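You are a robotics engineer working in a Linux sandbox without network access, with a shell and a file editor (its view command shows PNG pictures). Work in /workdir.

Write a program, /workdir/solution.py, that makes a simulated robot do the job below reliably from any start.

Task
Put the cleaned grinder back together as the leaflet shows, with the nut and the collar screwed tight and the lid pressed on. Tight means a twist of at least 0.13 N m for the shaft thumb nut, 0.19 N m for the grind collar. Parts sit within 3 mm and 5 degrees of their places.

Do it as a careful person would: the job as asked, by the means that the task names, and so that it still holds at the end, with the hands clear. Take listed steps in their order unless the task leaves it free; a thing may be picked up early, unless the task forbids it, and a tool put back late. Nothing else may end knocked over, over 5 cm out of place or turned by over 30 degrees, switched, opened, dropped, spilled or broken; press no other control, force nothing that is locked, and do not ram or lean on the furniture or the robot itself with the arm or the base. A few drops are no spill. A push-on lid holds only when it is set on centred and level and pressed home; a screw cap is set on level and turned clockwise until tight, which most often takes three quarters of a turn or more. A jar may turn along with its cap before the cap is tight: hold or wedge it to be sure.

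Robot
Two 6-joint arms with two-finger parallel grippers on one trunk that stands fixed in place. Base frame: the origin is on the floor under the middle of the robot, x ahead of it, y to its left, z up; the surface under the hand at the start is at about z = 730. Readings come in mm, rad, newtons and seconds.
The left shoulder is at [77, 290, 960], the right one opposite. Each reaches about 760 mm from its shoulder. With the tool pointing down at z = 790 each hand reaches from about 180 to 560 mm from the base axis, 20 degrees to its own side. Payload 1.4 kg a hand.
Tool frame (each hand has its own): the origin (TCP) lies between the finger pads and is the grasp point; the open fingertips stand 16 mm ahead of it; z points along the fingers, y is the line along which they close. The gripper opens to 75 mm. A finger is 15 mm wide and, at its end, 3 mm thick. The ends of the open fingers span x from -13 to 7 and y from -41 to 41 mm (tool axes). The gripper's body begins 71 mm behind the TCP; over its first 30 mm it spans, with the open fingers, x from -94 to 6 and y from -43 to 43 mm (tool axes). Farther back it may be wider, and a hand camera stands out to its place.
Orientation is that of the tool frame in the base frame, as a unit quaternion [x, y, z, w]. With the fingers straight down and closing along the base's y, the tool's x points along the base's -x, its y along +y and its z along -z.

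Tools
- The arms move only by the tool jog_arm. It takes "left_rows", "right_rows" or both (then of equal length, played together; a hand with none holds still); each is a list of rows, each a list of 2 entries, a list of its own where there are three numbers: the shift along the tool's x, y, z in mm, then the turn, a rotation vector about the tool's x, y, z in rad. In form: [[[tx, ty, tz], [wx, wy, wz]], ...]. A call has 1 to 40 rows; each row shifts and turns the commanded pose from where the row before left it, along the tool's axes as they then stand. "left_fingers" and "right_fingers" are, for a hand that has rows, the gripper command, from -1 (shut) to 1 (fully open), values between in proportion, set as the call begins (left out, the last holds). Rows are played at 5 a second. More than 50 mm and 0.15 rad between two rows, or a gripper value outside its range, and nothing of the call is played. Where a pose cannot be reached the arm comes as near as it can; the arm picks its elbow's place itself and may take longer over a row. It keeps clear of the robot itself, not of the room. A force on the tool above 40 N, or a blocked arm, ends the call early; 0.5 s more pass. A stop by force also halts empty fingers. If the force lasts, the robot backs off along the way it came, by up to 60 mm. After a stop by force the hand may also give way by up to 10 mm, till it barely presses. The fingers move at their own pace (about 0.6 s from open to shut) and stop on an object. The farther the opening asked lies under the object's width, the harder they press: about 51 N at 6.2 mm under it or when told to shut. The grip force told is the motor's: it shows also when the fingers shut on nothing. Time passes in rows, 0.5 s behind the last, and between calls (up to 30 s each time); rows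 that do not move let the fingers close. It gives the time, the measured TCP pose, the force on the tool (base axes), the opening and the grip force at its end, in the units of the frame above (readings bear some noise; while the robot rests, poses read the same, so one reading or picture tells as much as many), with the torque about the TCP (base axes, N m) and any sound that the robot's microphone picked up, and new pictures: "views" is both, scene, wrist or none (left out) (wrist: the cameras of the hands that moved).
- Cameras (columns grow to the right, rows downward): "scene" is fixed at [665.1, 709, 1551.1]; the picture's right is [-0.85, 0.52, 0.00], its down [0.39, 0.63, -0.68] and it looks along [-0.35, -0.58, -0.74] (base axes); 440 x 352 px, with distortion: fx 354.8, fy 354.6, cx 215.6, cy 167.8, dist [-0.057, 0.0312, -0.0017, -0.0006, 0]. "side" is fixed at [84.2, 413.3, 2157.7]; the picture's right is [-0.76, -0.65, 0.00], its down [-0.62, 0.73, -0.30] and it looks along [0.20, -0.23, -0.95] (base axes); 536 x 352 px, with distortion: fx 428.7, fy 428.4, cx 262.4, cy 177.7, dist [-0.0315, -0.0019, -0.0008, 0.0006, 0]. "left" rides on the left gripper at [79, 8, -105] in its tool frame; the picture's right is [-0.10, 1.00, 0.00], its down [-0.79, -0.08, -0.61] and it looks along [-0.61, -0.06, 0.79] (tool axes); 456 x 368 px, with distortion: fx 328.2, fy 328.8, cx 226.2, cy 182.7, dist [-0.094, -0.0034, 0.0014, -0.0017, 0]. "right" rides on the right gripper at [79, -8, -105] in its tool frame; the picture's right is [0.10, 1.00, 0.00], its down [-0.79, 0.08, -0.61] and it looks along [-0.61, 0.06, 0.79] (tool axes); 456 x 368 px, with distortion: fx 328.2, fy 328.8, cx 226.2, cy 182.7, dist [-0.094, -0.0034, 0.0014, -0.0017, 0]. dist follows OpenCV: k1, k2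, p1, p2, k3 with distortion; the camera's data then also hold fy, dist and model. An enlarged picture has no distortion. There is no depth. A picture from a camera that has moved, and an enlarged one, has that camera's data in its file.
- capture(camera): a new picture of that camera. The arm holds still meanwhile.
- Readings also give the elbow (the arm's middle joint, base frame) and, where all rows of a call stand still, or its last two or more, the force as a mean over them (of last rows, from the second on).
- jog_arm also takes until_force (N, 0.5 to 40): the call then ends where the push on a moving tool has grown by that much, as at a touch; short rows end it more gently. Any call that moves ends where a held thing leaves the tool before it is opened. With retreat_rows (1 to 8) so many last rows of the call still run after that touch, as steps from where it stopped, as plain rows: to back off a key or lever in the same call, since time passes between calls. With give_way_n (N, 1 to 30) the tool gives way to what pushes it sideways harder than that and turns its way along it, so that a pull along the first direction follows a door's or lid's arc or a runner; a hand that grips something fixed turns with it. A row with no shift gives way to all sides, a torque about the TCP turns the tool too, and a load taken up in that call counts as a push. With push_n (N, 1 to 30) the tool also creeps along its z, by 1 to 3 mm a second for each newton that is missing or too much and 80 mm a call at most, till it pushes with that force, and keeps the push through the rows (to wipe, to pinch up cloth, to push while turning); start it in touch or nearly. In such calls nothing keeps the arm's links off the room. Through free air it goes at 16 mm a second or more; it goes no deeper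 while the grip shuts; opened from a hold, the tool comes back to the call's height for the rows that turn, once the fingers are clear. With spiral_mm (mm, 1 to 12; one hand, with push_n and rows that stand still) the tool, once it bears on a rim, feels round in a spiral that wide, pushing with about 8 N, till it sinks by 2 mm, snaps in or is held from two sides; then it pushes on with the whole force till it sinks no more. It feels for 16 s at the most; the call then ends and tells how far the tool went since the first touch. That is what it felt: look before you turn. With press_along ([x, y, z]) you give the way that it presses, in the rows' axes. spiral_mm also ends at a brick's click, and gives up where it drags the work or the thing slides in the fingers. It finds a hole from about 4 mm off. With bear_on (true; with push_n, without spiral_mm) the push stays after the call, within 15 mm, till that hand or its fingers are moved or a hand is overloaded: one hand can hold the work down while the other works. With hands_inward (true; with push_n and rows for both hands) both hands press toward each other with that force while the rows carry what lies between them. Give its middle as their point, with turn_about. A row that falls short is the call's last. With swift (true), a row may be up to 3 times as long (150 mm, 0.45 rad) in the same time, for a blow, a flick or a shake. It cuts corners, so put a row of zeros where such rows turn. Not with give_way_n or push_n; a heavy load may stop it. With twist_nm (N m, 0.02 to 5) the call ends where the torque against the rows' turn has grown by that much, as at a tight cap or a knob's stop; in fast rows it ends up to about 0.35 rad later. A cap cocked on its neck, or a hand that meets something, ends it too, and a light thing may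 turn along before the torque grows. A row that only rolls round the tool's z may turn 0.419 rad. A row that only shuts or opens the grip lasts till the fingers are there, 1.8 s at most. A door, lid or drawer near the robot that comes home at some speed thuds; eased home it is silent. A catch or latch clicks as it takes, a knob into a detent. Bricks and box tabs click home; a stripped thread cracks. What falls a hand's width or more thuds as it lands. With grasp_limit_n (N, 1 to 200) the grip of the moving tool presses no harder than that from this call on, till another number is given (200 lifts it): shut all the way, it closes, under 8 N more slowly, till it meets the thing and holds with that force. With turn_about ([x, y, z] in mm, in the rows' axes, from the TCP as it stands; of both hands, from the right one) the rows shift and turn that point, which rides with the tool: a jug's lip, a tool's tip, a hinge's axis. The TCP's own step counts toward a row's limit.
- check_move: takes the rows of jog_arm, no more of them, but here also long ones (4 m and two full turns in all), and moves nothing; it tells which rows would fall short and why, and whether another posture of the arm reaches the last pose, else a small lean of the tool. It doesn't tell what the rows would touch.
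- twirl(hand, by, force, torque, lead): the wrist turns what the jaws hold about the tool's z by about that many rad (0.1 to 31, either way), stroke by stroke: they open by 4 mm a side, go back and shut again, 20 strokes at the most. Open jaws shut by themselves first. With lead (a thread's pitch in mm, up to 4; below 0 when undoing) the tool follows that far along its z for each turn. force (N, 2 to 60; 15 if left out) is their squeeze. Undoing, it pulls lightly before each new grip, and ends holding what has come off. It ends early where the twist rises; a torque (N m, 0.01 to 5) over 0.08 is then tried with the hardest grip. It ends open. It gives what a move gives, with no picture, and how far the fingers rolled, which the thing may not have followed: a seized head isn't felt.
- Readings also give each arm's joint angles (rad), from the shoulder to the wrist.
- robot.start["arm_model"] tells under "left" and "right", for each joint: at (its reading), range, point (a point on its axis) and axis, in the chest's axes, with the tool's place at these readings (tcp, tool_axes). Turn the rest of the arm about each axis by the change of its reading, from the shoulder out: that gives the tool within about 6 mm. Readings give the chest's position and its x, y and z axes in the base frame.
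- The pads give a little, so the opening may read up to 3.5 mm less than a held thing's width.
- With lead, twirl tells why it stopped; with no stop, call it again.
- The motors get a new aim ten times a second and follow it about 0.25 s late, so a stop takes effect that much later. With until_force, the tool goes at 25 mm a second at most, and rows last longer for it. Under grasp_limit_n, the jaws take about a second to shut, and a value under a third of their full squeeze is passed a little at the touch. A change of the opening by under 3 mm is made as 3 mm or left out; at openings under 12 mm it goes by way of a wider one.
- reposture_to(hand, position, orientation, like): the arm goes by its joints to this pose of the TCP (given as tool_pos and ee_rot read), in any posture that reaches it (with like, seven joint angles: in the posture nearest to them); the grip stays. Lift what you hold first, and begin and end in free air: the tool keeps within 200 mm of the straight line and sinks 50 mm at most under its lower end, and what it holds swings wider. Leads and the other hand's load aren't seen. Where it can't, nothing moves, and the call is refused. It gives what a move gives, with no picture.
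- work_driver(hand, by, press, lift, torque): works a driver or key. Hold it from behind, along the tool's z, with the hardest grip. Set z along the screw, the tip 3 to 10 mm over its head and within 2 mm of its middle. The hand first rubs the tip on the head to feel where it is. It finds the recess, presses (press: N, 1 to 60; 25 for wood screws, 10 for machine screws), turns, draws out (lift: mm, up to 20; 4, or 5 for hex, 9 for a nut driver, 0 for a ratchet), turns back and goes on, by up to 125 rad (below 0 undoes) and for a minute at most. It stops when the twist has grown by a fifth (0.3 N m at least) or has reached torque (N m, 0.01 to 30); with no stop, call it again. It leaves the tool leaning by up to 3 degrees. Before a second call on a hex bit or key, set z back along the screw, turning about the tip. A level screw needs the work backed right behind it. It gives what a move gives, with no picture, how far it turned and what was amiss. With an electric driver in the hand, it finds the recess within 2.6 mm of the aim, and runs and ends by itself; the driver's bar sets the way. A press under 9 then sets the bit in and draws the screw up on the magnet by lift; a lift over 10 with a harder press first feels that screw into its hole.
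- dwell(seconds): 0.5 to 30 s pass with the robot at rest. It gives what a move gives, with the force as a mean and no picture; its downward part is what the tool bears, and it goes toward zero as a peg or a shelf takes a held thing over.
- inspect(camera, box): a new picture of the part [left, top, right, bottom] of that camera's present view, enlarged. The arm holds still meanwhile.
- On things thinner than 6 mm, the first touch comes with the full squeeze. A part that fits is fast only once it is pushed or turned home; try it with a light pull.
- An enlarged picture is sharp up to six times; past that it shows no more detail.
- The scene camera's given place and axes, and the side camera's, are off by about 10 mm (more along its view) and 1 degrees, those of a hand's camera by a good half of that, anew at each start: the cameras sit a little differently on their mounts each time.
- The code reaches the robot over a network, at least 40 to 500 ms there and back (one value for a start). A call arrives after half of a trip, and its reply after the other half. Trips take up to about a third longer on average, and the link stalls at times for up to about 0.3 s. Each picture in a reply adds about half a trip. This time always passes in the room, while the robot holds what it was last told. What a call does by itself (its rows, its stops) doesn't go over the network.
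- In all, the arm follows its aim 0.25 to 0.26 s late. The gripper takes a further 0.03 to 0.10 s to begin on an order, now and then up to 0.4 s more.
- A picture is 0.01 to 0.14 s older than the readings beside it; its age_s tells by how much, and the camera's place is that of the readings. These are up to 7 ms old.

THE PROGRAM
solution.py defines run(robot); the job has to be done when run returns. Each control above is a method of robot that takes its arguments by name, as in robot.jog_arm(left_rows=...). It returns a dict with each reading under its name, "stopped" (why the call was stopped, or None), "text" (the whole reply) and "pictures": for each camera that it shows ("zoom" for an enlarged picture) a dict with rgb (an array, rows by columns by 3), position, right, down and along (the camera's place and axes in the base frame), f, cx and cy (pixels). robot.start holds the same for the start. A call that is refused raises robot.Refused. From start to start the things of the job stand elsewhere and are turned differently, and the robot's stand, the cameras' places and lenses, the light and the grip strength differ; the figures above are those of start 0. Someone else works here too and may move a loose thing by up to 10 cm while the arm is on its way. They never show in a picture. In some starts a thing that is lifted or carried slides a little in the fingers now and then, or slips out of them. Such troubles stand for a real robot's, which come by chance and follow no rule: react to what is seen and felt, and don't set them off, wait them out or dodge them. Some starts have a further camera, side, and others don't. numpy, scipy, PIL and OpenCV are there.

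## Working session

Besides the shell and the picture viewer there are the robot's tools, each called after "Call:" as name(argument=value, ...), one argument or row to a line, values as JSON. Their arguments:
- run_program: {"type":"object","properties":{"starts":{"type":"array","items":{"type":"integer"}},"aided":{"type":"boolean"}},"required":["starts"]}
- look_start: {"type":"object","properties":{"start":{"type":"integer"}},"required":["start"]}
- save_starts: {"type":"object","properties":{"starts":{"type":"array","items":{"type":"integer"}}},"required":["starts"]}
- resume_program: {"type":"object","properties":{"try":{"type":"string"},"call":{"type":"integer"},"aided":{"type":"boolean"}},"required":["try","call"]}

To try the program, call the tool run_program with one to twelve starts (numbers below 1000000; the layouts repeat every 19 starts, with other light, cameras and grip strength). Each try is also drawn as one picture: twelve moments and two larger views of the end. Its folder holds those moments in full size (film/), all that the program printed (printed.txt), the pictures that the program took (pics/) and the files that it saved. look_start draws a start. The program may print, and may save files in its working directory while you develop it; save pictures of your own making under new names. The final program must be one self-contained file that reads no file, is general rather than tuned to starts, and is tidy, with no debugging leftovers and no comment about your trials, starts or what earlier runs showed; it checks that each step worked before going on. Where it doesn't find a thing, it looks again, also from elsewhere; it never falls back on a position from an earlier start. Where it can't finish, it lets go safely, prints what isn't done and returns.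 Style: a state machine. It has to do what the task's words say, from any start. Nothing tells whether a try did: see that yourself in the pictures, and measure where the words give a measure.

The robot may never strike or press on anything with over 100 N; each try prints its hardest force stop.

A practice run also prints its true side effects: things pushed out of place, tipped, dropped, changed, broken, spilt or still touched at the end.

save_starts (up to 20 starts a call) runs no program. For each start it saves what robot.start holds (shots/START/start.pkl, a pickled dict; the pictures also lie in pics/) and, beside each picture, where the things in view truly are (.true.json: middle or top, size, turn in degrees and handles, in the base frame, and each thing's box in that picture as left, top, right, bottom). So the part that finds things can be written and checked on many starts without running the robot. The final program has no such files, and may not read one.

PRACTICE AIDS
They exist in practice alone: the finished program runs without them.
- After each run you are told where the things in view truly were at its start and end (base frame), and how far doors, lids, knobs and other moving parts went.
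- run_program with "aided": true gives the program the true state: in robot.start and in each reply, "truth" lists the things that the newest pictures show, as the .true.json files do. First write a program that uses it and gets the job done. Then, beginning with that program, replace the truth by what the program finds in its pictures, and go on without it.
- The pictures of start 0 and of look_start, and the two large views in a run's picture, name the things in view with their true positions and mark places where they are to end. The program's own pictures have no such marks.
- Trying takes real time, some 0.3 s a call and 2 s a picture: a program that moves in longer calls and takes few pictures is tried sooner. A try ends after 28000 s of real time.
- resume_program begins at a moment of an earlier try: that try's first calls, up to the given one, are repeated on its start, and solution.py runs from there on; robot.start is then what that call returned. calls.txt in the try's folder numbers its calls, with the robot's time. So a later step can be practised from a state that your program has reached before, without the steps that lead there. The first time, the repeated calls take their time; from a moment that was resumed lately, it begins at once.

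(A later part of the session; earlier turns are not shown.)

```bash
cd /workdir; cat src/f_arm.py
```

```text
# ---------------------------------------------------------------- the arms

class Setback(Exception):
    """A step did not work out; the state machine decides what to do next."""


def probes(shape):
    """Points on a shape's edges, as balls without size."""
    points = shape.points[::max(1, len(shape.points) // 150)]
    return np.c_[points, np.zeros(len(points))]


def moved(frame, balls):
    return np.c_[apply(frame, balls[:, :3]), balls[:, 3]]


class Arm:
    """One arm: where its hand truly is, and how it is moved.

    `q` are the joint angles as read.  The errors between them and the true pose are the stand's
    shift and turn, an offset for each joint, the sag of four joints, and a drift for the rest.
    """

    DRIFT = np.array([0.8, 0.8, 0.8, 0.002, 0.002, 0.002])
    ERRORS = np.r_[8, 8, 5, 0.015, 0.015, 0.01, 0.002, 0.01, 0.01, 0.05, 0.05, 0.05, 5e-4, 5e-4, 0.005, 0.006, DRIFT]
    SAG = (0.0006, 0.0003, 0.006, 0.015)
    STIFFNESS = np.array([80, 80, 80, 10, 10, 10])
    MASSES = np.array([1.47, 0.98, 0.47, 0.4, 0.7])
    LAG = np.array([2, 4, 5, 3, 3, 3]) * 1e-3
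    WIND_UP = np.array([24, 48, 36, 36, 36, 36]) * 1e-3
    GIRTH = [45] * 10 + [55, 48]
    RUN_UP = 22.0

    def __init__(self, robot, side, belief):
        self.robot, self.side, self.belief = robot, side, belief
        self.chain = Chain(robot.start["arm_model"][side], np.round(robot.start["chest position"]))
        self.span = belief.add(np.r_[np.zeros(12), self.SAG, np.zeros(6)], self.ERRORS)
        self.told = self.aim = self.told_in(robot.start)
        self.adrift, self.play, self.played = True, 0.0, 0
        self.bias = self.sway = np.zeros(3)
        self.load, self.width, self.errand, self.spoilt = None, 0.0, None, []
        self.read(robot.start)
        belief.constrain(self.jacobian()[:3], apply(inverse(self.frame), self.told[:3, 3]), [5] * 3)
        outward = np.sign(self.chain.base[1])
        self.home = hand_down(self.chain.base * (1, 1, 0) + (300, 130 * outward, 1000), 0.4 * outward, 15 * DEG)
        self.lens = robot.start["pictures"][side]
        mount = inverse(self.told) @ camera_frame(self.lens)
        self.camera = Thing(belief, "camera", mount, (3.6, 3.6, 7.7, 0.007, 0.007, 0.007), self)
        self.fingers = Thing(belief, "fingers", np.eye(4), (0.1, 0.1, 0.1, 0.002, 0.002, 0.002), self)

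    def told_in(self, reply):
        return pose(Rotation.from_quat(reply[f"{self.side}_ee_rot"]).as_matrix(), reply[f"{self.side}_tool_pos"])

    def read(self, reply):
        self.angles = reply[f"{self.side}_joint angles"]
        self.gap = float(reply[f"{self.side}_finger_gap"])
        self.force = np.array(reply[f"{self.side}_contact_force"])
        self.note(self.told_in(reply))

    def note(self, told):
        distance, angle = gap_between(self.told, told)
        if distance + 250 * angle > 0.3:
            self.belief.fade(slice(self.span.stop - 6, self.span.stop),
                             math.exp(-(distance + 250 * angle + 2) / 120), self.DRIFT)
        self.told = told
        self.q, aimed = self.chain.solve(told), self.chain.solve(self.aim)
        if self.q is None:
            self.q = np.array(self.angles)[Chain.JOINTS]
        if aimed is not None and not self.adrift:
            self.play = -0.002 * np.clip((aimed[0] - self.q[0]) / 0.003, -1, 1)

    # The error model

    def weights(self, q):
        """Torques of gravity on the four joints that sag."""
        points, axes, tool = self.chain.links(q)
        wrist = apply(tool, self.chain.wrist)
        centres = np.array([(points[1] + points[2]) / 2, 0.55 * points[2] + 0.45 * points[3],
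                            (points[3] + wrist) / 2, wrist, apply(tool, (-44, 0, -100))])
        arms = [self.MASSES[j - 1:] @ (centres[j - 1:] - points[j]) for j in range(1, 5)]
        return (np.cross(arms, -9.81e-3 * UP) * axes[1:5]).sum(axis=1)

    def bend(self, q):
        errors = self.belief.mean[self.span]
        return errors[6:12] + np.r_[self.play, errors[12:16] * self.weights(q), 0]

    def ends(self):
        """The errors before and behind the joints, as poses."""
        errors, base = self.belief.mean[self.span], self.chain.base
        return shift(*base) @ twist(errors[:6]) @ shift(*-base), twist(errors[16:])

    def frame_at(self, q):
        stand, drift = self.ends()
        return stand @ self.chain.forward(q + self.bend(q)) @ drift

    @property
    def frame(self):
        return self.frame_at(self.q)

    def joints_for(self, frame):
        """The readings at which the hand truly has this pose; None out of reach."""
        stand, drift = self.ends()
        true = self.chain.solve(inverse(stand) @ frame @ inverse(drift))
        return None if true is None else true - self.bend(true - self.belief.mean[self.span][6:12])

    def strain(self, frames, pitch, least=0.05):
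        """How awkward each of a stack of poses is for a hand that should lean by `pitch`; infinite if it is impossible."""
        stand, drift = self.ends()
        q = self.chain.solve_all(inverse(stand) @ frames @ inverse(drift)) - self.belief.mean[self.span][6:12]
        slack, (back, side, along) = self.chain.slack(q), frames[:, 2, :3].T
        lean = np.arctan2(-back, -along)
        costs = (0.35 * np.abs(q[:, 5]) + 0.4 * np.abs(q[:, 4] - math.pi / 2) + 5 * np.maximum(0, 0.2 - slack)
                 + 2 * np.abs(side) + 1.15 * np.abs(lean - pitch) + 2 * np.maximum(0, np.abs(lean) - 0.6))
        for failed in self.spoilt:
            turned_by = 3 - (frames[:, :3, :3] * failed[:3, :3]).sum(axis=(1, 2))
            costs += 1.2 * np.exp(-8 * turned_by) * (np.linalg.norm(frames[:, :3, 3] - failed[:3, 3], axis=1) < 100)
        return np.where((slack > least) & (along < -0.34) & (np.abs(side) < 0.55), costs, np.inf)

    def jacobian(self):
        points, axes, tool = self.chain.links(self.q + self.bend(self.q))
        joints = adjoint(inverse(tool)) @ np.c_[np.cross(points, axes), axes].T
        result = np.zeros((6, len(self.belief.mean)))
        result[:, self.span] = np.c_[adjoint(inverse(tool) @ shift(*self.chain.base)), joints,
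                                     joints[:, 1:5] * self.weights(self.q), np.eye(6)]
        return result

    def balls(self, q, gap=None, frame=None):
        """The arm as balls (x, y, z, radius): coarse and as read, or, given a gap, with the true hand in detail."""
        points, _, tool = self.chain.links(q)
        frame = tool if gap is None else frame
        links = np.vstack([np.linspace(points[1], points[2], 6), np.linspace(points[2], points[3], 6)[1:], points[4]])
        hand = COARSE_HAND if gap is None else hand_balls(round(gap))
        return np.vstack([np.c_[links, self.GIRTH], moved(frame, hand)])

    @property
    def dropped(self):
        return self.load and self.gap < 0.5 * self.width

    def load_balls(self):
        return moved(self.load.local, probes(self.load.shape)) if self.load else None

    # Moving

    def rows(self, aims):
        """Rows of jog_arm through these commanded poses, and the pose after each."""
        rows, poses = [], [self.aim]
        for aim in aims:
            start = poses[-1]
            distance, angle = gap_between(start, aim)
            count = max(1, math.ceil(distance / 48), math.ceil(angle / 0.145))
            for k in range(count):
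                poses.append(between(start, aim, (k + 1) / count))
                step = untwist(inverse(poses[-2]) @ poses[-1])
                rows.append([step[:3].tolist(), step[3:].tolist()])
        return rows, poses[1:]

    def jog(self, aims, gap=None, **options):
        """Play commanded poses.  Returns the last reply; `adrift` tells that the aim is no longer known."""
        rows, poses = self.rows(aims)
        self.played += len(rows)
        if gap is not None:
            options[f"{self.side}_fingers"] = float(np.clip(gap / 37.5 - 1, -1, 1))
        for i in range(0, len(rows), 40):
            reply = self.robot.jog_arm(**{f"{self.side}_rows": rows[i:i + 40]}, **options)
            cut_short = bool(reply["stopped"]) or "out of reach" in reply["text"]
            self.aim = poses[:i + 40][-1]
            self.adrift = self.adrift or cut_short or "push_n" in options
            self.read(reply)
            if cut_short or "push_n" in options:
                self.aim = self.told
                break
        return reply

    def follow(self, path, gap=None, **options):
        """Play joint angles; a move that is cut short is a setback."""
        reply = self.jog([self.chain.forward(q) for q in path], gap, **options)
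        if reply["stopped"] or "out of reach" in reply["text"]:
            raise Setback(f"the {self.side} arm was stopped: {reply['stopped'] or 'out of reach'}")
        if self.dropped:
            raise Setback(f"the {self.load.kind} has left the fingers")

    def paced(self, path):
        """A closely spaced path thinned to rows as long as allowed, slowing toward both ends."""
        path = np.vstack([self.q, path])
        poses = [self.chain.forward(q) for q in path]
        lengths = np.cumsum([0] + [max(np.divide(gap_between(a, b), (46, 0.14))) for a, b in zip(poses, poses[1:])])
        marks = np.cumsum(np.r_[0.5, np.ones(math.ceil(lengths[-1] + 0.1) - 1), 0.4, 0.15, 0])
        return np.array([np.interp(marks * lengths[-1] / marks[-1], lengths, joint) for joint in path.T]).T

    def objection(self, path):
        """Why the robot would not go through these joint angles; empty if it would."""
        poses = [self.aim] + [self.chain.forward(q) for q in path[::math.ceil(len(path) / 40)]]
        steps = [untwist(inverse(a) @ b) for a, b in zip(poses, poses[1:])]
        try:
            reply = self.robot.check_move(**{f"{self.side}_rows": [[s[:3].tolist(), s[3:].tolist()] for s in steps]})
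        except self.robot.Refused:
            return ""
        return reply.get(f"{self.side} hand would fall short") or ""

    def regain(self):
        """In free air: make sure of the commanded pose, which is lost at a stop and creeps over many rows."""
        self.adrift = self.adrift or gap_between(self.told, self.aim)[0] > 8
        if self.adrift or self.played > 150:
            self.aim = self.told if self.adrift else self.aim
            try:
                reply = self.robot.reposture_to(hand=self.side, position=self.aim[:3, 3].tolist(), like=list(self.angles),
                                                orientation=Rotation.from_matrix(self.aim[:3, :3]).as_quat().tolist())
            except self.robot.Refused:
                return
            self.read(reply)
            self.adrift, self.played = bool(reply["stopped"]), 0
            if self.adrift:
                self.aim = self.told
                raise Setback(f"the {self.side} arm was stopped: {reply['stopped']}")

    def grip(self, gap, force=200):
        self.jog([self.aim], gap, grasp_limit_n=force)

    def line(self, goal, way, heights):
        """Joint angles for poses that lie back from a goal by these heights."""
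        path = [self.joints_for(shift(*(np.asarray(way) * height)) @ goal) for height in heights]
        if min(self.chain.slack(q) for q in path) < 0:
            raise Setback(f"the {self.side} arm cannot reach there")

    def glide(self, goal, way, gain, **options):
        """Come in to a pose against the direction `way`, with each joint turning one way so that its lag repeats.

        What the hand misses by is made up for in the next glide.
        """
        shares = np.array([0.5, 1, 1, 0.7, 0.4, 0.15, 0, 0, 0])
        path = self.line(shift(*self.bias) @ goal, way, self.RUN_UP * np.array([0.7, 1, 1, 0.85, 0.7, 0.5, 0.3, 0.12, 0]))
        signs = np.where(path[-1] - path[1] > -2e-3, 1, -1)
        extra = signs * np.maximum(self.WIND_UP - signs * (path[-1] - path[1]), 0)
        self.follow(path - shares[:, None] * extra + signs * self.LAG, **options)
        self.bias = np.clip(self.bias + gain * np.clip(goal[:3, 3] - self.frame[:3, 3], -4, 4), -6, 6)

    def advance(self, goal, step=3.0, **options):
        """Go straight on to a pose near by, keeping the lag that the joints have."""
        count = math.ceil(gap_between(self.frame, goal)[0] / step)
        offset = goal[:3, 3] - self.frame[:3, 3]
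        path = self.line(self.frame, offset, np.arange(count + 1) / count)
        self.follow(path[1:] - path[0] + self.chain.solve(self.aim), **options)

    def settle(self, goal, gaps, within):
        """Bring an empty hand to a pose near by.  Going from one gap to the other shakes the joints free of friction."""
        for _ in range(4):
            aim = shift(*self.bias) @ goal
            count = math.ceil(gap_between(self.frame, aim)[0] / 8 + 0.01)
            self.follow(self.line(aim, self.frame[:3, 3] - aim[:3, 3], np.arange(count)[::-1] / count), gaps[0])
            self.grip(gaps[1])
            miss = goal[:3, 3] - self.frame[:3, 3]
            if norm(miss @ goal[:3, :3] * (1, 0.5, 1)) < within:
                break
            self.bias = np.clip(self.bias + 0.5 * miss, -5, 5)
            within *= 1.15

    def line_up(self, goal, way, height, within, look=lambda: None, **options):
        """Come to rest at a height over goal(), at most `within` to its side, with the joints ready to go on."""
        looked = None
        for gain in (0.8, 0.5, 0.4, 0.4):
            self.glide(shift(*(height * way)) @ goal(), way, gain, **options)
            if looked is None or gap_between(looked, self.frame)[0] > 3:
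                looked = self.frame
                look()
            if norm(np.cross(goal()[:3, 3] - self.frame[:3, 3], way)) < within:
                break
            within *= 1.25

    def slide(self, offset, step=10.0, gap=None, **options):
        """Move straight by an offset in the base frame."""
        count = math.ceil(norm(offset) / step)
        path = self.line(self.frame, offset, np.arange(1, count + 1) / count)
        self.follow(path + self.LAG * np.clip((path[-1] - self.q) / 0.01, -1, 1), gap, **options)

    def wiggle(self, goal, reach, force):
        """Press with a force at a pose while circling ever wider, till the hand sinks or truly strays by `reach`.

        What the hand ends aside by is made up for in the next wiggle.
        """
        lean, start, way = self.lean(PAD, force), self.frame[:3, 3], unit(force)

        def circle(radii):
            angles = heading(self.frame[:3, 3] - start) + 0.9 * np.arange(len(radii))
            self.follow([self.line(shift(*self.sway) @ goal, (math.cos(a), math.sin(a), 0), [r])[0] + lean
                         for a, r in zip(angles, radii)])

        for radius in (2.5, 3.7, 4.8, 6, 7):
            circle([radius] * 9)
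            gone = self.frame[:3, 3] - start
            if gone @ way > 1.5 or norm(np.cross(gone, way)) > reach:
                break
        circle(np.linspace(radius, 0, 10))
        self.sway = np.clip(self.sway + 0.7 * np.cross(np.cross(way, goal[:3, 3] - self.frame[:3, 3]), way), -4, 4)

    def lean(self, point, force):
        """How far the joints are told to go on so that a point of the hand presses with a force."""
        points, axes, _ = self.chain.links(self.q)
        torques = (np.cross(apply(self.told, point) - points, force) * axes).sum(axis=1) / 1000
        return torques * (1 / self.STIFFNESS + np.r_[0, self.SAG, 0])
```

```bash
cd /workdir; cat dev/lg.py | head -30; grep -n "Setback" runs/051_start51/printed.txt | head -20; grep -n "Setback" runs/051_start45/printed.txt runs/051_start31/printed.txt runs/051_start46/printed.txt | cut -c1-200
```

```text
import sys,glob,re
run,pat=sys.argv[1],sys.argv[2] if len(sys.argv)>2 else ''
f=sorted(glob.glob('/workdir/runs/%s'%run))[-1]+'/dbg.txt'; L=open(f).read().split('\n')
if pat:
    i=next(k for k,l in enumerate(L) if re.search(pat,l)); n=int(sys.argv[3]) if len(sys.argv)>3 else 60
    L=L[i+min(n,0):i+max(n,1)]
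for l in L:
    if re.search(r'pic\d+ . (body|fingers) 0\.',l): continue
    l=re.sub(r'\s+',' ',l).replace('[ ','[').replace('moved(cam)','mv').replace('np.float64','')
    l=re.sub(r'(-?\d+\.\d)\d+',r'\1',l) if not re.search('pic|misfit|locate|lag',l) else l
    print(l[:190])
```

```bash
cd /workdir; sed -n 1,200p src/i_plan.py
```

```text
# ---------------------------------------------------------------- how parts are held, and where they go

def across(width, *heights, cost=0.0, nose=0.0):
    """Grips across a round part: cost, the frame between the pads, width, and how far ahead on the pads it lies."""
    return [(cost + 0.5 * k, shift(z=height), width, nose) for k, height in enumerate(heights)]


def by_wall(radius, width, height, cost=0.0, nose=0.0):
    return [(cost, shift(y=side * radius, z=height), width, nose) for side in (1, -1)]


CHUTE_GRIPS = ([(0.5 * k, shift(-14, 0, z) @ spin(z=turn), 21.5, 0) for k, z in enumerate((33, 36)) for turn in (0, math.pi)] +
               [(1.0, shift(-22, 0, 32.85) @ spin(x=turn), 13.7, 0) for turn in (TURN / 4, -TURN / 4)] +
               [(1.0, shift(z=z) @ spin(z=k * TURN / 24), 22, 0) for z in (6, 14, 32) for k in range(24)])
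CHUTE_UPS = [(0.39, 0, 0.92), (1, 0, 0), (0, 1, 0), (0, -1, 0), (0, 0, -1)]


@dataclass
class Recipe:
    """Where a part belongs, in the grinder body's frame, and how it gets there.

    It is guided over the last `guide` millimetres and may be let go `drop` above the place where it comes to rest,
    which is `rest` over its seat if it has a thread.  It fits in so many `turns`, and may lie tilted by `lies` degrees.
    Left to itself in its seat, it shifts and turns by `droop`.  If it `gives` in a grip, it is put in that far off centre.
    """

    seat: tuple
    guide: float
    grips: list
    drop: float = 1.0
    rest: float = 0.0
    force: float = 200
    turns: int = 24
    lies: tuple = (90, 180)
    pitch: float = 15 * DEG
    room: float = 0.7
    droop: tuple = (0, 0, 0, 0, 0, 0)
    gives: float = 0.0

    @property
    def width(self):
        return self.grips[0][2]

    @property
    def plain(self):
        """Whether it is a plain tube: the same either way up, and level when it lies on its side."""
        return self.lies == (90,)


# In the leaflet's order.
RECIPES = {
    "cup": Recipe((89.9, 0, 24), 3, across(53, 48, 52) + by_wall(24.4, 4.2, 53, cost=1) + across(53, 29, 8, cost=2), force=25),
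    "chute": Recipe((85.6, 0, 89.7), 14, CHUTE_GRIPS, turns=1, droop=(-1.2, 0, -2, 0, 4 * DEG, 0)),
    "sweeper": Recipe((0, 0, 130), 44, across(17.2, 9.6, 10.4, 11.2) + across(39.6, 1.2, cost=3), 15, lies=()),
    "cone": Recipe((0, 0, 142), 32, across(30, 6, 8, 10, 3), 10, lies=(106, 180)),
    "spacer": Recipe((0, 0, 159), 15, across(16, 2.5, 4, 5, 5.6), 6, lies=(90,)),
    "nut": Recipe((0, 0, 163), 11, across(18, 6, 8), rest=7.2, lies=(90,)),
    "spring": Recipe((35, 0, 130), 9.2, across(9, 13.5, nose=3) + across(9, 13.5, cost=0.5) + across(9, 10, 7, cost=2)
                     + across(9, 13.2, cost=2.5, nose=5.5) + [(2 + x / 2, shift(x, 0, 7), 9, 0) for x in (1, 2.7)],
                     5.6, force=20, lies=(90,), pitch=35 * DEG, room=1.2),
    "carrier": Recipe((0, 0, 136.1), 13.9, across(58, 20, 21.5) + across(58, 12, 4, cost=2), 4, turns=3),
    "ring": Recipe((0, 0, 143.1), 17.1, across(47, 17.5, 19) + across(47, 11, 4, cost=2), 7),
    "collar": Recipe((0, 0, 142.2), 7.8, across(57, 36, 40) + by_wall(41.6, 4.8, 5, cost=2), rest=4.4),
    "guard": Recipe((0, 0, 168.4), 18.8, across(12.4, 22, 26) + across(43, 5, cost=2), 8, lies=(129, 90)),
    "hopper": Recipe((0, 0, 179.2), 8, across(57, 26, 30) + across(57, 14, cost=2) + across(44, 3.5, cost=2)),
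    "bellows": Recipe((0, 0, 209.2), 6, by_wall(24.3, 7.4, 33.5) + by_wall(24.3, 7.4, 34.5, cost=1, nose=4)
                      + by_wall(22.8, 4.4, 2, cost=2), force=20, gives=3),
    "lid": Recipe((0, 0, 242.2), 5, across(57, 11.5, 13, 16.5) + across(43, 2.5, cost=2), rest=1.4),
}


def ups_of(kind):
    """Which of its own directions may point up when a part lies on a level top; the most upright first."""
    return CHUTE_UPS if kind == "chute" else [(math.sin(a * DEG), 0, math.cos(a * DEG)) for a in (0, *RECIPES[kind].lies)]


def sole(shape):
    """A shape's edge points, lowered so that they reach down as far as it does."""
    return shape.points - UP * (shape.points[:, 2].min() - shape.low[2])


def lowered(shape, frame, level):
    """The pose, raised or lowered, in which a shape touches a level."""
    return shift(z=level - apply(frame, sole(shape))[:, 2].min()) @ frame


def resting(shape, up):
    """The pose of a shape that lies over the origin with this side up."""
    return lowered(shape, pose(swing(up, UP)) @ shift(*-(shape.low + shape.high) / 2), 0)


def settled(kind, frame):
    """The pose in which a part that is let go in this one comes to lie on the board."""
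    shape, turn = SHAPES[kind], spin(z=(kind != "chute") * heading(frame[2, :3]))
    up = max(apply(turn, ups_of(kind)) @ frame[:3, :3].T, key=lambda up: up[2])
    middle = apply(frame, (shape.low + shape.high) / 2)
    return lowered(shape, pose(swing(unit(up), UP), middle) @ shift(*-middle) @ frame, BOARD)


def leeway_of(kind, frame):
    """The spreads, in the room's axes, of a part that lies in about this pose."""
    level = frame[2, 2] > 0.998 or RECIPES[kind].plain and abs(frame[2, 2]) < 0.06
    loose = 0.005 if level and kind != "chute" else 0.08
    return 4, 4, 0.3 + 20 * loose, loose, loose, 0.15


def lowest(frames, balls):
    """For each pose, how far down these balls reach."""
    return (frames[..., 2, :3] @ balls[:, :3].T + frames[..., 2, 3:] - balls[:, 3]).min(axis=-1)


def way_out(frame):
    """The direction nearest to straight up in which open fingers leave what is between them."""
    return unit(UP - frame[2, 1] * frame[:3, 1])


class Holds:
    """All the ways to hold a kind of part.  Those that differ only by a turn that is all the same are one family."""

    SLACK = 0.05

    def __init__(self, kind):
        self.shape, recipe = SHAPES[kind], RECIPES[kind]
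        yaws, pitches = range(1 if kind == "chute" else 24), np.arange(-180, 180, 5) * DEG
        rows = [(cost, spin(z=k * TURN / 24), grip, width, spin(y=math.pi - pitch) @ shift(*-PAD) @ shift(x=-nose),
                 (k - k % (24 // recipe.turns)) * len(pitches))
                for cost, grip, width, nose in recipe.grips for k in yaws for pitch in pitches]
        self.costs, turns, grips, self.widths, hands, back = map(np.array, zip(*rows))
        self.grips, self.unturned, self.locals = turns @ grips, grips @ hands, turns @ grips @ hands
        self.families = np.arange(len(rows)) - back

    def space(self, hand, opening):
        """How far a hand with this pose in the part's frame stays from the part."""
        balls = moved(hand, hand_balls(round(opening)))
        return (self.shape.distance(balls[:, :3], 40) - balls[:, 3]).min()

    @functools.lru_cache(None)
    def closes(self, i):
        """Whether the pads are the first of the hand to meet the part."""
        return self.space(self.locals[i], self.widths[i] + 1) > -1.3

    @functools.lru_cache(None)
    def usable(self, up):
        """The families of holds that leave the hand room to come and go when the part lies with this side up."""
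        frame = resting(self.shape, up)
        goals, openings = frame @ self.unturned, self.widths + 8
        return {i for i in set(self.families.tolist()) if goals[i, 2, 2] < -0.34 and abs(goals[i, 2, 1]) < 0.55
                and lowest(goals[i], hand_balls(round(openings[i]))) > 0.5 and self.closes(i)
                and all(self.space(inverse(frame) @ shift(*(height * way_out(goals[i]))) @ goals[i], openings[i]) > 0.5
                        for height in (0, 8, 18))}


class Pinches:
    """Rough holds on a part as it lies, wherever two of its sides lie opposite each other; laid out like Holds."""

    SLACK = 0.01

    def __init__(self, part):
        shape, back, steps, rows = part.shape, inverse(part.frame), np.arange(-36, 36.1, 0.5), []
        lines = np.array([(x, y, 2) for x in (-4, 0, 4) for y in steps])
        points = RANDOM.uniform(shape.low, shape.high, (8000, 3))
        points = points[shape.distance(points) < 1]
        for point, yaw in itertools.product(apply(part.frame, points[:300]), np.arange(0, TURN, 10 * DEG)):
            frame = back @ hand_down(point, yaw)
            inside = (shape.distance(apply(frame, lines)) < 0.4).reshape(3, -1)
            first, last = steps[inside.argmax(axis=1)], -steps[inside[:, ::-1].argmax(axis=1)]
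            widths, middles = last - first, (first + last) / 2
            taper, slant = abs(widths[2] - widths[0]) / 8, np.ptp(middles) / 8
            if inside.any(axis=1).all() and taper < 0.3 and slant < 0.6:
                grip, width = pose(back[:3, :3], apply(frame, (0, middles[1], 0))) @ spin(z=yaw), widths.max()
                cost = (width + norm(grip[:3, 3] - points.mean(axis=0))) / 12 + 4 * taper + 3 * slant
                rows += [(cost, grip, width, grip @ spin(y=math.pi - pitch * DEG) @ shift(*-PAD))
                         for pitch in (-30, -15, 0, 15, 30, 37, 42, 45, 48, 51, 54)]
        self.costs, self.grips, self.widths, self.locals = map(np.array, zip(*rows))
        self.families = np.arange(len(rows))


holds_of = functools.lru_cache(None)(Holds)


@dataclass
class Grasp:
    """A way to take a part: the frame between the pads and the hand's pose, both in the part's frame."""

    arm: Arm
    grip: np.ndarray
    local: np.ndarray
    width: float
    opening: float
    cost: float


class Planner(Bench):
    """Choosing grasps with what comes after them in mind.

    A destination is a function of an arm, its pose in the part's frame and the part's width there.
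    It gives the cost of getting the part there and how to do so, or None.
    """
```

```bash
cd /workdir; for s in 51 45 31 46; do echo == $s; grep -n -i "setback\|SETBACK" runs/051_start$s/dbg.txt | cut -c1-160; done; sed -n 200,367p src/i_plan.py
```

```text
== 51
1092:    raise Setback(f"the {self.side} arm was stopped: {reply['stopped'] or 'out of reach'}")
1094:SETBACK 1 call 829
1095:Setback: the right arm was stopped: stopped in row 5 (right hand): the held thing left the tool; the commanded pose is now the measured one.
1123:    raise Setback(f"the {self.side} arm was stopped: {reply['stopped'] or 'out of reach'}")
1125:SETBACK 2 call 849
1126:Setback: the right arm was stopped: stopped in row 4 (right hand): the held thing left the tool; the commanded pose is now the measured one.
1155:    raise Setback(f"the {self.side} arm was stopped: {reply['stopped'] or 'out of reach'}")
1157:SETBACK 3 call 874
1158:Setback: the right arm was stopped: stopped in row 1 (right hand): the held thing left the tool; the commanded pose is now the measured one.
1316:SETBACK 4 call 976
1317:Setback: the lid is not where it was.
== 45
831:    raise Setback(f"the {self.side} arm was stopped: {reply['stopped'] or 'out of reach'}")
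833:SETBACK 1 call 688
834:Setback: the left arm was stopped: stopped in row 7 (left hand): the held thing left the tool; the commanded pose is now the measured one.
1252:    raise Setback(f"the {part.kind} does not go in")
1254:SETBACK 2 call 963
1255:Setback: the guard does not go in.
== 31
1063:    raise Setback(f"the {self.side} arm was stopped: {reply['stopped'] or 'out of reach'}")
1065:SETBACK 1 call 845
1066:Setback: the right arm was stopped: stopped in row 1 (right hand): the held thing left the tool; the commanded pose is now the measured one.
== 46
975:    raise Setback(f"the {self.side} arm was stopped: {reply['stopped'] or 'out of reach'}")
977:SETBACK 1 call 755
978:Setback: the left arm was stopped: stopped in row 5 (left hand): the held thing left the tool; the commanded pose is now the measured one.
    """

    HOVER = 45.0
    DETOUR = 15.0

    def seats(self, part):
        """The poses, in the body's frame, in which a part is in its place."""
        recipe = RECIPES[part.kind]
        places = [recipe.seat]
        if part.kind == "spring":
            places = [apply(spin(z=slot), recipe.seat) for slot in SLOTS]
            others = [thing.local[:3, 3] for thing in self.things if thing.holder is self.body and thing is not part]
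            places = [place for place in places if all(norm(place - other) > 10 for other in others)]
        first = SLOTS[0] if part.kind == "carrier" else 0
        return np.array([shift(*place) @ spin(z=first + k * TURN / recipe.turns)
                         for place in places for k in range(recipe.turns)])

    def to_seat(self, part, strict=True):
        """The destination of a part in its place: it gives cost, seat and height of letting go."""
        recipe, seats, body = RECIPES[part.kind], self.seats(part), self.body.frame
        rooms = {arm: self.room(arm, [part], alone=True) for arm in self.arms}
        drops = recipe.rest + np.linspace(0, recipe.drop, 4)
        rises = np.array([shift(z=height) for height in np.r_[drops, drops[-1] + 4, drops[-1] + 9, recipe.guide + 4]])
        top = shift(z=recipe.guide + 5 + Arm.RUN_UP)

        def destination(arm, local, width):
            costs = arm.strain(body @ seats @ top @ local, recipe.pitch, 0.07 if strict else 0.025)
            order = np.argsort(costs)[:np.isfinite(costs).sum()]
            if not len(order):
                return None
            spaces = rooms[arm].spaces(body @ seats[order, None] @ rises @ local, hand_balls(round(width + 5)), 4)
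            spaces = np.minimum.accumulate(spaces.reshape(len(order), -1)[:, ::-1], axis=1)[:, :-5:-1]
            totals = (costs[order, None] + 0.15 * (4 - spaces) + 1.5 * np.maximum(0, recipe.room + 1 - spaces)
                      + 0.05 * (drops - drops[0]))
            totals[spaces < recipe.room - (0 if strict else 1.5)] = np.inf
            for i in np.argsort(totals.min(axis=1)):
                k, seat = totals[i].argmin(), seats[order[i]]
                if totals[i, k] < np.inf and min(rooms[arm].at(body @ seat @ rise @ local, width + 5, cap=4, slack=0.02)
                                                 for rise in (rises[k], top)) > min(spaces[i, k], 3) - 0.1:
                    return totals[i, k], seat, drops[k]
            return None

        return destination

    def spots(self, part):
        """Places all over the board, and the cost of each for laying a part there."""
        places = apply(self.board.frame, np.mgrid[-115:116:23, -375:376:25, :1].reshape(3, -1).T)
        free = [thing.shape.distance(apply(inverse(thing.frame), places + 6 * UP), 150)
                for thing in self.things if thing not in (part, self.board)]
        free = np.min(free + [cdist(places, apply(self.board.frame, [POST, *PEGS])).min(axis=1)], axis=0)
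        free -= (part.shape.high - part.shape.low).max() / 2
        costs = np.maximum(0, 70 - free) / 30 + np.linalg.norm(places[:, :2] - (400, 0), axis=1) / 400
        return places, np.where(free > 15, costs, np.inf)

    def free_spots(self, part):
        """Some free places on the board that lie well apart, each with its cost."""
        (places, costs), spots = self.spots(part), []
        while len(spots) < 10 and costs.min() < np.inf:
            spots.append((costs.min(), places[costs.argmin()]))
            costs[np.linalg.norm(places - spots[-1][1], axis=1) < 85] = np.inf
        return spots

    def stages(self, part):
        """For each side that may be up: the cost of the detours that are still to come, and of the holds that lead on."""
        holds, ups, stages = holds_of(part.kind), ups_of(part.kind), {}
        ups = ups + [(-x, y, z) for x, y, z in ups if part.kind != "chute" and x > 0.1]
        onward, askew = self.families(part, self.to_seat(part)), (0,) if part.kind == "chute" else range(-2, 3)
        for detours in range(len(ups)):
            for up in ups:
                if up not in stages and any(onward(arm, i) < np.inf for i in holds.usable(up) for arm in self.arms):
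                    stages[up] = detours * self.DETOUR, onward
            good = {i + k for up in stages for i in holds.usable(up) for k in askew}
            onward = functools.partial(lambda good, _, i: 0 if i in good else np.inf, good)
        return {up: stages.get(up, (len(ups) * self.DETOUR, None)) for up in ups}

    def to_board(self, part, leans):
        """The destination of a part that is set down for a better grasp, askew by one of so many degrees.

        It gives the cost, the pose in which the part comes to rest, and that of the hand.
        """
        stages, is_round = self.stages(part), part.kind != "chute"
        rows = [(cost + (4 if is_round else 0.7) * (1 - up[2]) + stages[up][0], shift(*place) @ spin(z=k * TURN / 24) @ resting(part.shape, up),
                 stages[up][1], k * (up[2] > 0.99))
                for cost, place in self.free_spots(part) for up in stages for k in range(24)]
        if not rows:
            return lambda *_: None
        costs, frames, onwards, back = map(np.array, zip(*rows))
        rooms = {arm: self.room(arm, [part], alone=True) for arm in self.arms}

        @functools.lru_cache(None)
        def further(i):
            if not onwards[i]:
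                return 2
            grasp = self.plan_grasp(part, frames[i], self.arms, onwards[i], ask=False)
            return grasp.cost if grasp else 2 * self.DETOUR + 3

        def destination(arm, local, width):
            roll, best = spin(z=is_round * (TURN / 4 - heading(local[:3, 1]))), None
            for lean in np.array(leans) * DEG:
                goals = frames @ roll @ local @ shift(*PAD) @ spin(y=lean) @ shift(*-PAD)
                drops = np.maximum(BOARD + 0.3 - lowest(goals, hand_balls(round(width + 8))), 0)
                goals[:, 2, 3] += drops
                totals = costs + 100 * lean ** 2 + np.where(drops < 4, 3 * drops, np.inf) + arm.strain(goals, RECIPES[part.kind].pitch)
                for i in np.argsort(totals)[:np.isfinite(totals).sum()]:
                    if best and totals[i] + 2 > best[0]:
                        break
                    total = totals[i] + further(i - back[i])
                    if ((not best or total < best[0])
                            and min(rooms[arm].at(shift(z=z) @ goals[i], width + 8) for z in (6, 45)) > 5):
                        best = total, frames[i] @ roll, goals[i]
            return best

        return destination

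    def plan_tug(self, arm):
        """How far a hand is to draw what it holds, straight and just over the board, to a freer place."""
        (places, costs), room = self.spots(arm.load), self.room(arm)
        offsets = (places - arm.load.middle) * (1, 1, 0)
        lengths = np.linalg.norm(offsets, axis=1)
        costs = np.where((lengths > 45) & (lengths < 220), costs + lengths / 100, np.inf)
        for offset in offsets[np.argsort(costs)[:np.isfinite(costs).sum()]]:
            frames = [shift(*(share * offset)) @ arm.frame for share in np.linspace(1, 0.1, 12)]
            if all(room.at(frame, arm.gap, arm.load_balls(), 3, 0) > 2 for frame in frames):
                return offset
        raise Setback(f"no room to draw the {arm.load.kind} away")

    def families(self, part, destination):
        """A function that tells, and remembers, the cost of a destination for an arm and a family of holds."""
        holds = holds_of(part.kind)

        @functools.lru_cache(None)
        def onward(arm, i):
            way = holds.closes(i) and destination(arm, holds.locals[i], holds.widths[i])
            return way[0] if way else np.inf

        return onward

    def permitted(self, room, goal, ask):
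        """Whether the hand may come down to a pose.  Near its stand that takes asking the robot itself."""
        path = room.arm.line(goal, way_out(goal), (self.HOVER, 20, -2))
        return min(map(room.from_robot, path)) > 22 or ask and "robot's body" not in room.arm.objection(path)

    def plan_grasp(self, part, frame, arms, onward, holds=None, ask=True):
        """The best way for one of these arms to take a part that has this pose; None if there is none."""
        holds, best = holds or holds_of(part.kind), None
        rooms = [self.room(arm, [part], [(part.shape, frame)], True) for arm in arms]
        costs = holds.costs + [arm.strain(frame @ holds.locals, RECIPES[part.kind].pitch, holds.SLACK) for arm in arms]
        for k, i in zip(*np.unravel_index(np.argsort(costs, None)[:np.isfinite(costs).sum()], costs.shape)):
            if best and costs[k, i] > best.cost - 0.7:
                break
            goal = frame @ holds.locals[i]
            if not best and rooms[k].spaces(goal, hand_balls(round(holds.widths[i] + 8)), 1)[0] < 0.5:
                continue
            cost = costs[k, i] + onward(arms[k], holds.families[i])
            if cost >= (best.cost if best else np.inf):
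                continue
            way = [shift(*(height * way_out(goal))) @ goal for height in (0, 8, 18, 30, self.HOVER + 5)]
            for extra, spare in ((0, 14), (0.5, 8)):
                opening = min(75, holds.widths[i] + spare)
                space = rooms[k].spaces(way, hand_balls(round(opening)), 4).min()
                total = cost + extra + 0.25 * (4 - space)
                if (space > 0.5 and (not best or total < best.cost)
                        and min(rooms[k].at(end, opening, slack=0.6 * holds.SLACK) for end in way[::4]) > 0.5
                        and self.permitted(rooms[k], goal, ask)):
                    best = Grasp(arms[k], holds.grips[i], holds.locals[i], holds.widths[i], opening, total)
                if space > 1.5 or space < -6:
                    break
        return best
```

```bash
cd /workdir; python3 dev/lg.py 051_start51 'SETBACK 1' -32 | grep -v "File\|^ raise\|^ self\.\|^ state\|Traceback"; echo; python3 dev/lg.py 051_start51 'SETBACK 1' 100 | grep -v "File\|^ raise\|^ self\.\|^ state\|Traceback"
```

```text
== fetch hopper [c801 t1417 r2627]
 objection right row 3 (row 3: the arm would meet the robot's body; short by 4.0 mm and 0.0 rad; no clear posture reaches the last pose f
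 plan_grasp 0.0s ('right', 0.7, 57.0, 71.0, 'pitch 20/20', 'pad [-0. -0. 26.]')
 pic156 r hopper 0.62/596 mv [-1.6 -0.1 -0.4] err [5.7 -5.7 1. ] tilt 0.1/0
 objection right row 3 (row 3: the arm would meet the robot's body; short by 6.0 mm and 0.0 rad; no clear posture reaches the last pose f
 objection right row 3 (row 3: the arm would meet the robot's body; short by 4.0 mm and 0.0 rad; no clear posture reaches the last pose f
 plan_grasp 0.0s ('right', 0.8, 57.0, 71.0, 'pitch 20/20', 'pad [0. 0. 26.]')
 pic157 r hopper 0.62/596 mv [-0.4 0.2 -0.3] err [5.6 -5.8 1. ] tilt 0.1/0
 objection right row 3 (row 3: the arm would meet the robot's body; short by 5.0 mm and 0.0 rad; no clear posture reaches the last pose f
 objection right row 3 (row 3: the arm would meet the robot's body; short by 4.0 mm and 0.0 rad; no clear posture reaches the last pose f
 plan_grasp 0.0s ('right', 0.8, 57.0, 71.0, 'pitch 20/20', 'pad [0. 0. 26.]')
 grip (np.int64(71),) -> 71.0 read-aim [-0.3 0.0 1.6]
 grip (np.int64(71),) -> 71.0 read-aim [0.0 0.0 1.1]
 settle miss [-0.3 -0.1 -0.2] bias [0.1 -0.1 -0.8]
 grip (np.int64(62),) -> 62.0 read-aim [1.5 2.4 6.7 ]
 grip (np.int64(62),) -> 62.0 read-aim [2.7 4.0 8.9]
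 grip (np.int64(62),) -> 62.0 read-aim [3.8 5.1 10.1]
 grip (np.int64(62),) -> 62.0 read-aim [4.6 7.2 9.8]
 settle miss [-1.8 -3.3 -4.8 ] bias [-3.6 -5. -5. ]
 grip (0, 200) -> 56.9 read-aim [4.6 6.9 9.8]
== seat hopper [c827 t1447 r2646]
 [829 jog_arm] stopped in row 5 (right hand): the held thing left the tool; the commanded pose is now the measured one STOP:stopped in row 5 (right hand): the held thing left the tool; the c
! hopper: the right arm was stopped: stopped in row 5 (right hand): the held thing left the tool; th [c829 t1449 r2648]
 t = time.process_time(); r = f(self, *a, **k)
 ~^^^^^^^^^^^^^^^
 arm.follow(path, gap)
 ~~~~~~~~~~^^^^^^^^^^^

SETBACK 1 call 829

SETBACK 1 call 829
Setback: the right arm was stopped: stopped in row 5 (right hand): the held thing left the tool; the commanded pose is now the measured one.
== recover hopper [c829 t1449 r2648]
 offset [-51.3 -216.0 -62.7] tilt 0.4
== search hopper [c831 t1452 r2649]
 locate hopper 0.00 shown 0.0 at None 0.0s
 peer [395. -200. 748.] right [c837 t1455 r2654]
 locate hopper 0.54 shown 2.7 at [375. -270. 758.] 0.4s
== fetch hopper [c837 t1455 r2654]
 plan_grasp 0.0s ('right', 0.8, 57.0, 71.0, 'pitch 26/25', 'pad [0. 0. 26.]')
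 pic158 r hopper 0.57/559 mv [-0.9 -0.4 -0.1] err [5.4 -5.5 1.1] tilt 0.7/0
 plan_grasp 0.0s ('right', 0.8, 57.0, 71.0, 'pitch 26/25', 'pad [0. 0. 26.]')
 pic159 r hopper 0.56/579 mv [-0.3 -0.1 0. ] err [5.3 -5.6 1.1] tilt 0.7/0
 plan_grasp 0.0s ('right', 0.8, 57.0, 71.0, 'pitch 26/25', 'pad [0. 0. 26.]')
 grip (np.int64(71),) -> 71.4 read-aim [0.9 -1. 1.3]
 grip (np.int64(71),) -> 71.4 read-aim [1.0 -0.3 0.6]
 settle miss [-0.6 -0.2 -0.0] bias [-0.5 0.5 -0.7 ]
 grip (np.int64(62),) -> 62.4 read-aim [1.0 -0.3 1.3]
 settle miss [-0.5 -0.2 -0.7] bias [-0.5 0.5 -0.7 ]
 grip (0, 200) -> 56.9 read-aim [0.7 -0.6 0.9]
 [849 jog_arm] stopped in row 4 (right hand): the held thing left the tool; the commanded pose is now the measured one STOP:stopped in row 4 (right hand): the held thing left the tool; the c
! hopper: the right arm was stopped: stopped in row 4 (right hand): the held thing left the tool; th [c849 t1475 r2665]
 arm.slide(rise * way)
 ~~~~~~~~~^^^^^^^^^^^^
 ~~~~~~~~~~~^^^^^^^^^^^^^^^^^^^^^^^^^^^^^^^^^^^^^^^^^^^^^^^^^^^^^^^^^^^^^^^^^^^^^^^^^^^^^^

SETBACK 2 call 849
Setback: the right arm was stopped: stopped in row 4 (right hand): the held thing left the tool; the commanded pose is now the measured one.
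== recover hopper [c849 t1475 r2665]
 offset [-33.1 -285.4 -148.2] tilt 0.8
== search hopper [c851 t1478 r2666]
 locate hopper 0.00 shown 0.0 at None 0.0s
 peer [350. -260. 748.] right [c857 t1481 r2670]
 locate hopper 0.54 shown 0.9 at [340. -260. 758.] 0.5s
 peer [340. -260. 758.] right [c863 t1487 r2675]
 locate hopper 0.58 shown 2.4 at [345. -260. 758.] 0.6s
== fetch hopper [c863 t1487 r2676]
 plan_grasp 0.0s ('right', 1.1, 57.0, 71.0, 'pitch 25/25', 'pad [0. -0. 26.]')
 pic160 r hopper 0.56/568 mv [-0.6 -0.2 -0.3] err [5.5 -5.7 0.4] tilt 0.8/0
 plan_grasp 0.0s ('right', 1.1, 57.0, 71.0, 'pitch 25/25', 'pad [0. -0. 26.]')
 grip (np.int64(71),) -> 71.0 read-aim [-0.7 0.5 1.5]
 grip (np.int64(71),) -> 71.0 read-aim [-0.4 0.4 1.7]
 settle miss [0.0 -0.1 -0.9] bias [0.3 -0.2 -0.8]
 grip (np.int64(62),) -> 62.0 read-aim [-0.1 0.3 1.9]
 settle miss [-0.2 0.0 -1.1] bias [0.3 -0.2 -0.8]
 grip (0, 200) -> 56.9 read-aim [-0.1 0.0 1.8]
== seat hopper [c873 t1506 r2686]
 [874 jog_arm] stopped in row 1 (right hand): the held thing left the tool; the commanded pose is now the measured one STOP:stopped in row 1 (right hand): the held thing left the tool; the c
! hopper: the right arm was stopped: stopped in row 1 (right hand): the held thing left the tool; th [c874 t1507 r2687]
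 t = time.process_time(); r = f(self, *a, **k)
 ~^^^^^^^^^^^^^^^
 arm.follow(path, gap)
 ~~~~~~~~~~^^^^^^^^^^^

SETBACK 3 call 874
Setback: the right arm was stopped: stopped in row 1 (right hand): the held thing left the tool; the commanded pose is now the measured one.
== recover hopper [c874 t1507 r2687]
 offset [-28.7 -285.2 -143.4] tilt 1.4
== search hopper [c876 t1510 r2688]
 locate hopper 0.00 shown 0.0 at None 0.0s
 peer [355. -260. 748.] right [c882 t1514 r2693]
 locate hopper 0.55 shown 2.5 at [340. -260. 758.] 0.5s
== fetch hopper [c882 t1514 r2693]
 plan_grasp 0.0s ('right', 1.1, 57.0, 71.0, 'pitch 26/25', 'pad [0. -0. 26.]')
 pic161 r hopper 0.55/582 mv [-0.7 -0.3 -0.2] err [5.8 -5.4 0.7] tilt 0.7/0
 plan_grasp 0.0s ('right', 1.1, 57.0, 71.0, 'pitch 26/25', 'pad [0. -0. 26.]')
 grip (np.int64(71),) -> 71.4 read-aim [0.1 -0.1 0.9]
 settle miss [-0.2 0.2 -1.0] bias [0. 0. 0.]
 grip (np.int64(62),) -> 62.0 read-aim [-1. 0.2 0.2]
 settle miss [0.8 -0.2 -0.1] bias [0. 0. 0.]
 grip (0, 200) -> 56.6 read-aim [-0.4 -0.1 0.2]
== seat hopper [c890 t1529 r2702]
 pic162 r collar 0.70/392 mv [0.1 0.5 0.1] err [5.8 -5.2 1. ] tilt 0.1/0
 pic162 r hopper 0.51/503 mv [0. -0.1 0.9] err [5.6 -4.9 0.6] tilt 0.9/2
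 glide miss [1.0 0.9 3.6] bias [0.8 0.7 2.8]
 pic163 l body FAIL mv [0. 0. 0.] err [6.3 -4.3 0.1] tilt 0.2/0
 pic163 l collar 0.73/430 mv [-0.6 0.7 0.2] err [5.8 -5.2 1.1] tilt 0.1/0
 pic163 l hopper 0.60/330 mv [0.7 -0.6 -0.1] err [6.3 -5.8 0.3] tilt 1.2/2
 pic164 r collar 0.68/361 mv [0. -0.3 -0.1] err [5.7 -5.3 1.1] tilt 0.1/0
 pic164 r hopper 0.58/476 mv [0. -0. -0.] err [6.3 -5.3 -0.2] tilt 1.1/2
 offset [-0.6 -0.6 6.3] tilt 0.9
 advance miss [-0.0 0.7 -2.0]
 offset [-0.4 -0.5 6.4] tilt 1.0
 wiggle miss [0.0 0.3 5.4]
 offset [0.0 -0.7 0.0] tilt 0.6
 advance miss [0.2 0.2 -0.3]
 offset [-0.1 -0.6 0.2] tilt 0.5
 advance miss [0.2 0.2 -1.2]
 offset [-0.1 -0.6 0.1] tilt 0.5
```

```bash
cd /workdir; for s in 45 31 46; do echo == $s; python3 dev/lg.py 051_start$s 'SETBACK 1' -36 | grep -v "File\|^ raise\|^ self\.\|^ state\|Traceback" | tail -14; done
```

```text
== 45
 settle miss [-1.1 0.6 -1.2] bias [-1.3 -1.1 -0.1 ]
 grip ((62.0),) -> 62.0 read-aim [1.5 -0.0 3.2]
 grip ((62.0),) -> 62.0 read-aim [1.0 0.1 0.2]
 settle miss [0.3 0.3 1.4] bias [-1.4 -0.4 -1.7]
 grip (0, 200) -> 57.2 read-aim [0.5 0.1 -0.0]
== seat collar [c686 t1121 r2043]
 [688 jog_arm] heard: thud | stopped in row 7 (left hand): the held thing left the tool; the commanded pose is now the measured one STOP:stopped in row 7 (left hand): the held thing left the
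! collar: the left arm was stopped: stopped in row 7 (left hand): the held thing left the tool; the [c688 t1125 r2047]
 t = time.process_time(); r = f(self, *a, **k)
 ~^^^^^^^^^^^^^^^
 arm.follow(path, gap)
 ~~~~~~~~~~^^^^^^^^^^^

SETBACK 1 call 688
== 31
 grip (np.int64(71),) -> 71.4 read-aim [-0.6 -0.9 0.1]
 settle miss [0.8 0.1 0.7] bias [-0.1 0.5 -0.7]
 grip (np.int64(62),) -> 62.3 read-aim [-0.8 -0.8 1.4]
 settle miss [0.9 0. -0.6 ] bias [-0.1 0.5 -0.7]
 grip (0, 200) -> 56.7 read-aim [-0.5 -1.3 1.3]
== seat hopper [c844 t1548 r2893]
 [845 jog_arm] stopped in row 1 (right hand): the held thing left the tool; the commanded pose is now the measured one STOP:stopped in row 1 (right hand): the held thing left the tool; the c
! hopper: the right arm was stopped: stopped in row 1 (right hand): the held thing left the tool; th [c845 t1549 r2893]
 t = time.process_time(); r = f(self, *a, **k)
 ~^^^^^^^^^^^^^^^
 arm.follow(path, gap)
 ~~~~~~~~~~^^^^^^^^^^^

SETBACK 1 call 845
== 46
 grip (np.int64(61),) -> 60.7 read-aim [0.2 0.4 1.9]
 settle miss [-0.2 -0.4 -1. ] bias [0.0 -0.4 -1.0]
 grip (np.int64(52),) -> 51.4 read-aim [0.3 0.4 1.9]
 settle miss [-0.6 0.2 -0.9] bias [0.0 -0.4 -1.0]
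 grip (0, 200) -> 47.0 read-aim [0.5 0.2 2.0]
== seat ring [c754 t1272 r2293]
 [755 jog_arm] stopped in row 5 (left hand): the held thing left the tool; the commanded pose is now the measured one STOP:stopped in row 5 (left hand): the held thing left the tool; the com
! ring: the left arm was stopped: stopped in row 5 (left hand): the held thing left the tool; the [c755 t1274 r2294]
 t = time.process_time(); r = f(self, *a, **k)
 ~^^^^^^^^^^^^^^^
 arm.follow(path, gap)
 ~~~~~~~~~~^^^^^^^^^^^

SETBACK 1 call 755
```

```bash
cd /workdir; grep -h "^! " runs/04[0-9]_*/dbg.txt runs/05*/dbg.txt | sed 's/\[c.*//' | sed 's/stopped in row [0-9]* //; s/the \(left\|right\) arm/arm/; s/(\(left\|right\) hand)//' | cut -c1-70 | sort | uniq -c | sort -rn | head -50; grep -l "held thing left" runs/04[0-9]_*/dbg.txt runs/05*/dbg.txt | while read f; do echo $f $(grep "^! .*held thing left" $f | cut -d: -f1 | tr -d '!' | tr '\n' ' '); done
```

```text
     93 ! chute: <lambda>() got an unexpected keyword argument 'ask' 
     41 ! chute: the chute is not where it was 
     31 ! nut: <lambda>() got an unexpected keyword argument 'ask' 
     24 ! bellows: not found: bellows 
     21 ! lid: the lid was not pressed hard enough 
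     19 ! spring: the spring is not where it was 
     16 ! bellows: the bellows is not where it was 
     15 ! spring: <lambda>() got an unexpected keyword argument 'ask' 
     15 ! cup: <lambda>() got an unexpected keyword argument 'ask' 
     15 ! bellows: <lambda>() got an unexpected keyword argument 'ask' 
     11 ! spring: not found: spring 
     10 ! sweeper: not found: sweeper 
      9 ! ring: the ring is not in its place 
      9 ! ring: no way to take the ring 
      9 ! guard: not found: guard 
      8 ! sweeper: the sweeper is not where it was 
      6 ! spring: the spring does not go in 
      6 ! guard: the guard is not where it was 
      6 ! bellows: no place to set the bellows down 
      5 ! spacer: the spacer is not where it was 
      5 ! hopper: arm was stopped: : the held thing left the tool; th 
      4 ! ring: no clear way for arm 
      3 ! sweeper: the sweeper cannot be taken as planned 
      3 ! ring: arm was stopped: : the held thing left the tool; the  
      3 ! cup: arm was stopped: : the held thing left the tool; th 
      3 ! chute: no room to draw the chute away 
      3 ! chute: arm was stopped: : the held thing left the tool; th 
      3 ! carrier: arm was stopped: : the held thing left the tool; the  
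      3 ! bellows: the bellows is not in the fingers as it was 
      3 ! bellows: the bellows does not go in 
      2 ! sweeper: arm was stopped: out of reach 
      2 ! sweeper: arm was stopped: : the held thing left the tool; the  
      2 ! spring: the spring is not in its place 
      2 ! spring: the spring cannot be taken as planned 
      2 ! spring: the fingers missed the spring 
      2 ! spring: arm was stopped: : the held thing left the tool; th 
      2 ! spring: arm cannot reach there 
      2 ! guard: arm was stopped: out of reach 
      2 ! cup: the cup is not where it was 
      2 ! cup: the cup cannot be seated as it is held 
      2 ! cone: the cone is not where it was 
      2 ! cone: arm was stopped: : the held thing left the tool; the  
      2 ! chute: the chute cannot be taken as planned 
      2 ! chute: no clear way for arm 
      2 ! carrier: the carrier is not where it was 
      1 ! sweeper: arm was stopped: : the held thing left the tool; the 
      1 ! sweeper: arm was stopped: : the held thing left the tool; th 
      1 ! spring: the spring cannot be seated as it is held 
      1 ! spacer: the spacer does not go in 
      1 ! spacer: arm was stopped: : the force on the tool passed its l 
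runs/040_start2/dbg.txt
runs/040_start5/dbg.txt carrier
runs/042_start18/dbg.txt chute cone
runs/042_start6/dbg.txt cup cup
runs/042_start8/dbg.txt cup sweeper
runs/042_start9/dbg.txt sweeper sweeper lid
runs/048_start1/dbg.txt spring ring
runs/048_start12/dbg.txt chute
runs/048_start18/dbg.txt carrier
runs/048_start21/dbg.txt hopper
runs/048_start8/dbg.txt carrier
runs/049_start10/dbg.txt chute chute ring collar
runs/049_start22/dbg.txt cone
runs/049_start25/dbg.txt spring
runs/049_start8/dbg.txt sweeper
runs/051_start31/dbg.txt hopper
runs/051_start45/dbg.txt collar
runs/051_start46/dbg.txt ring
runs/051_start51/dbg.txt hopper hopper hopper
```

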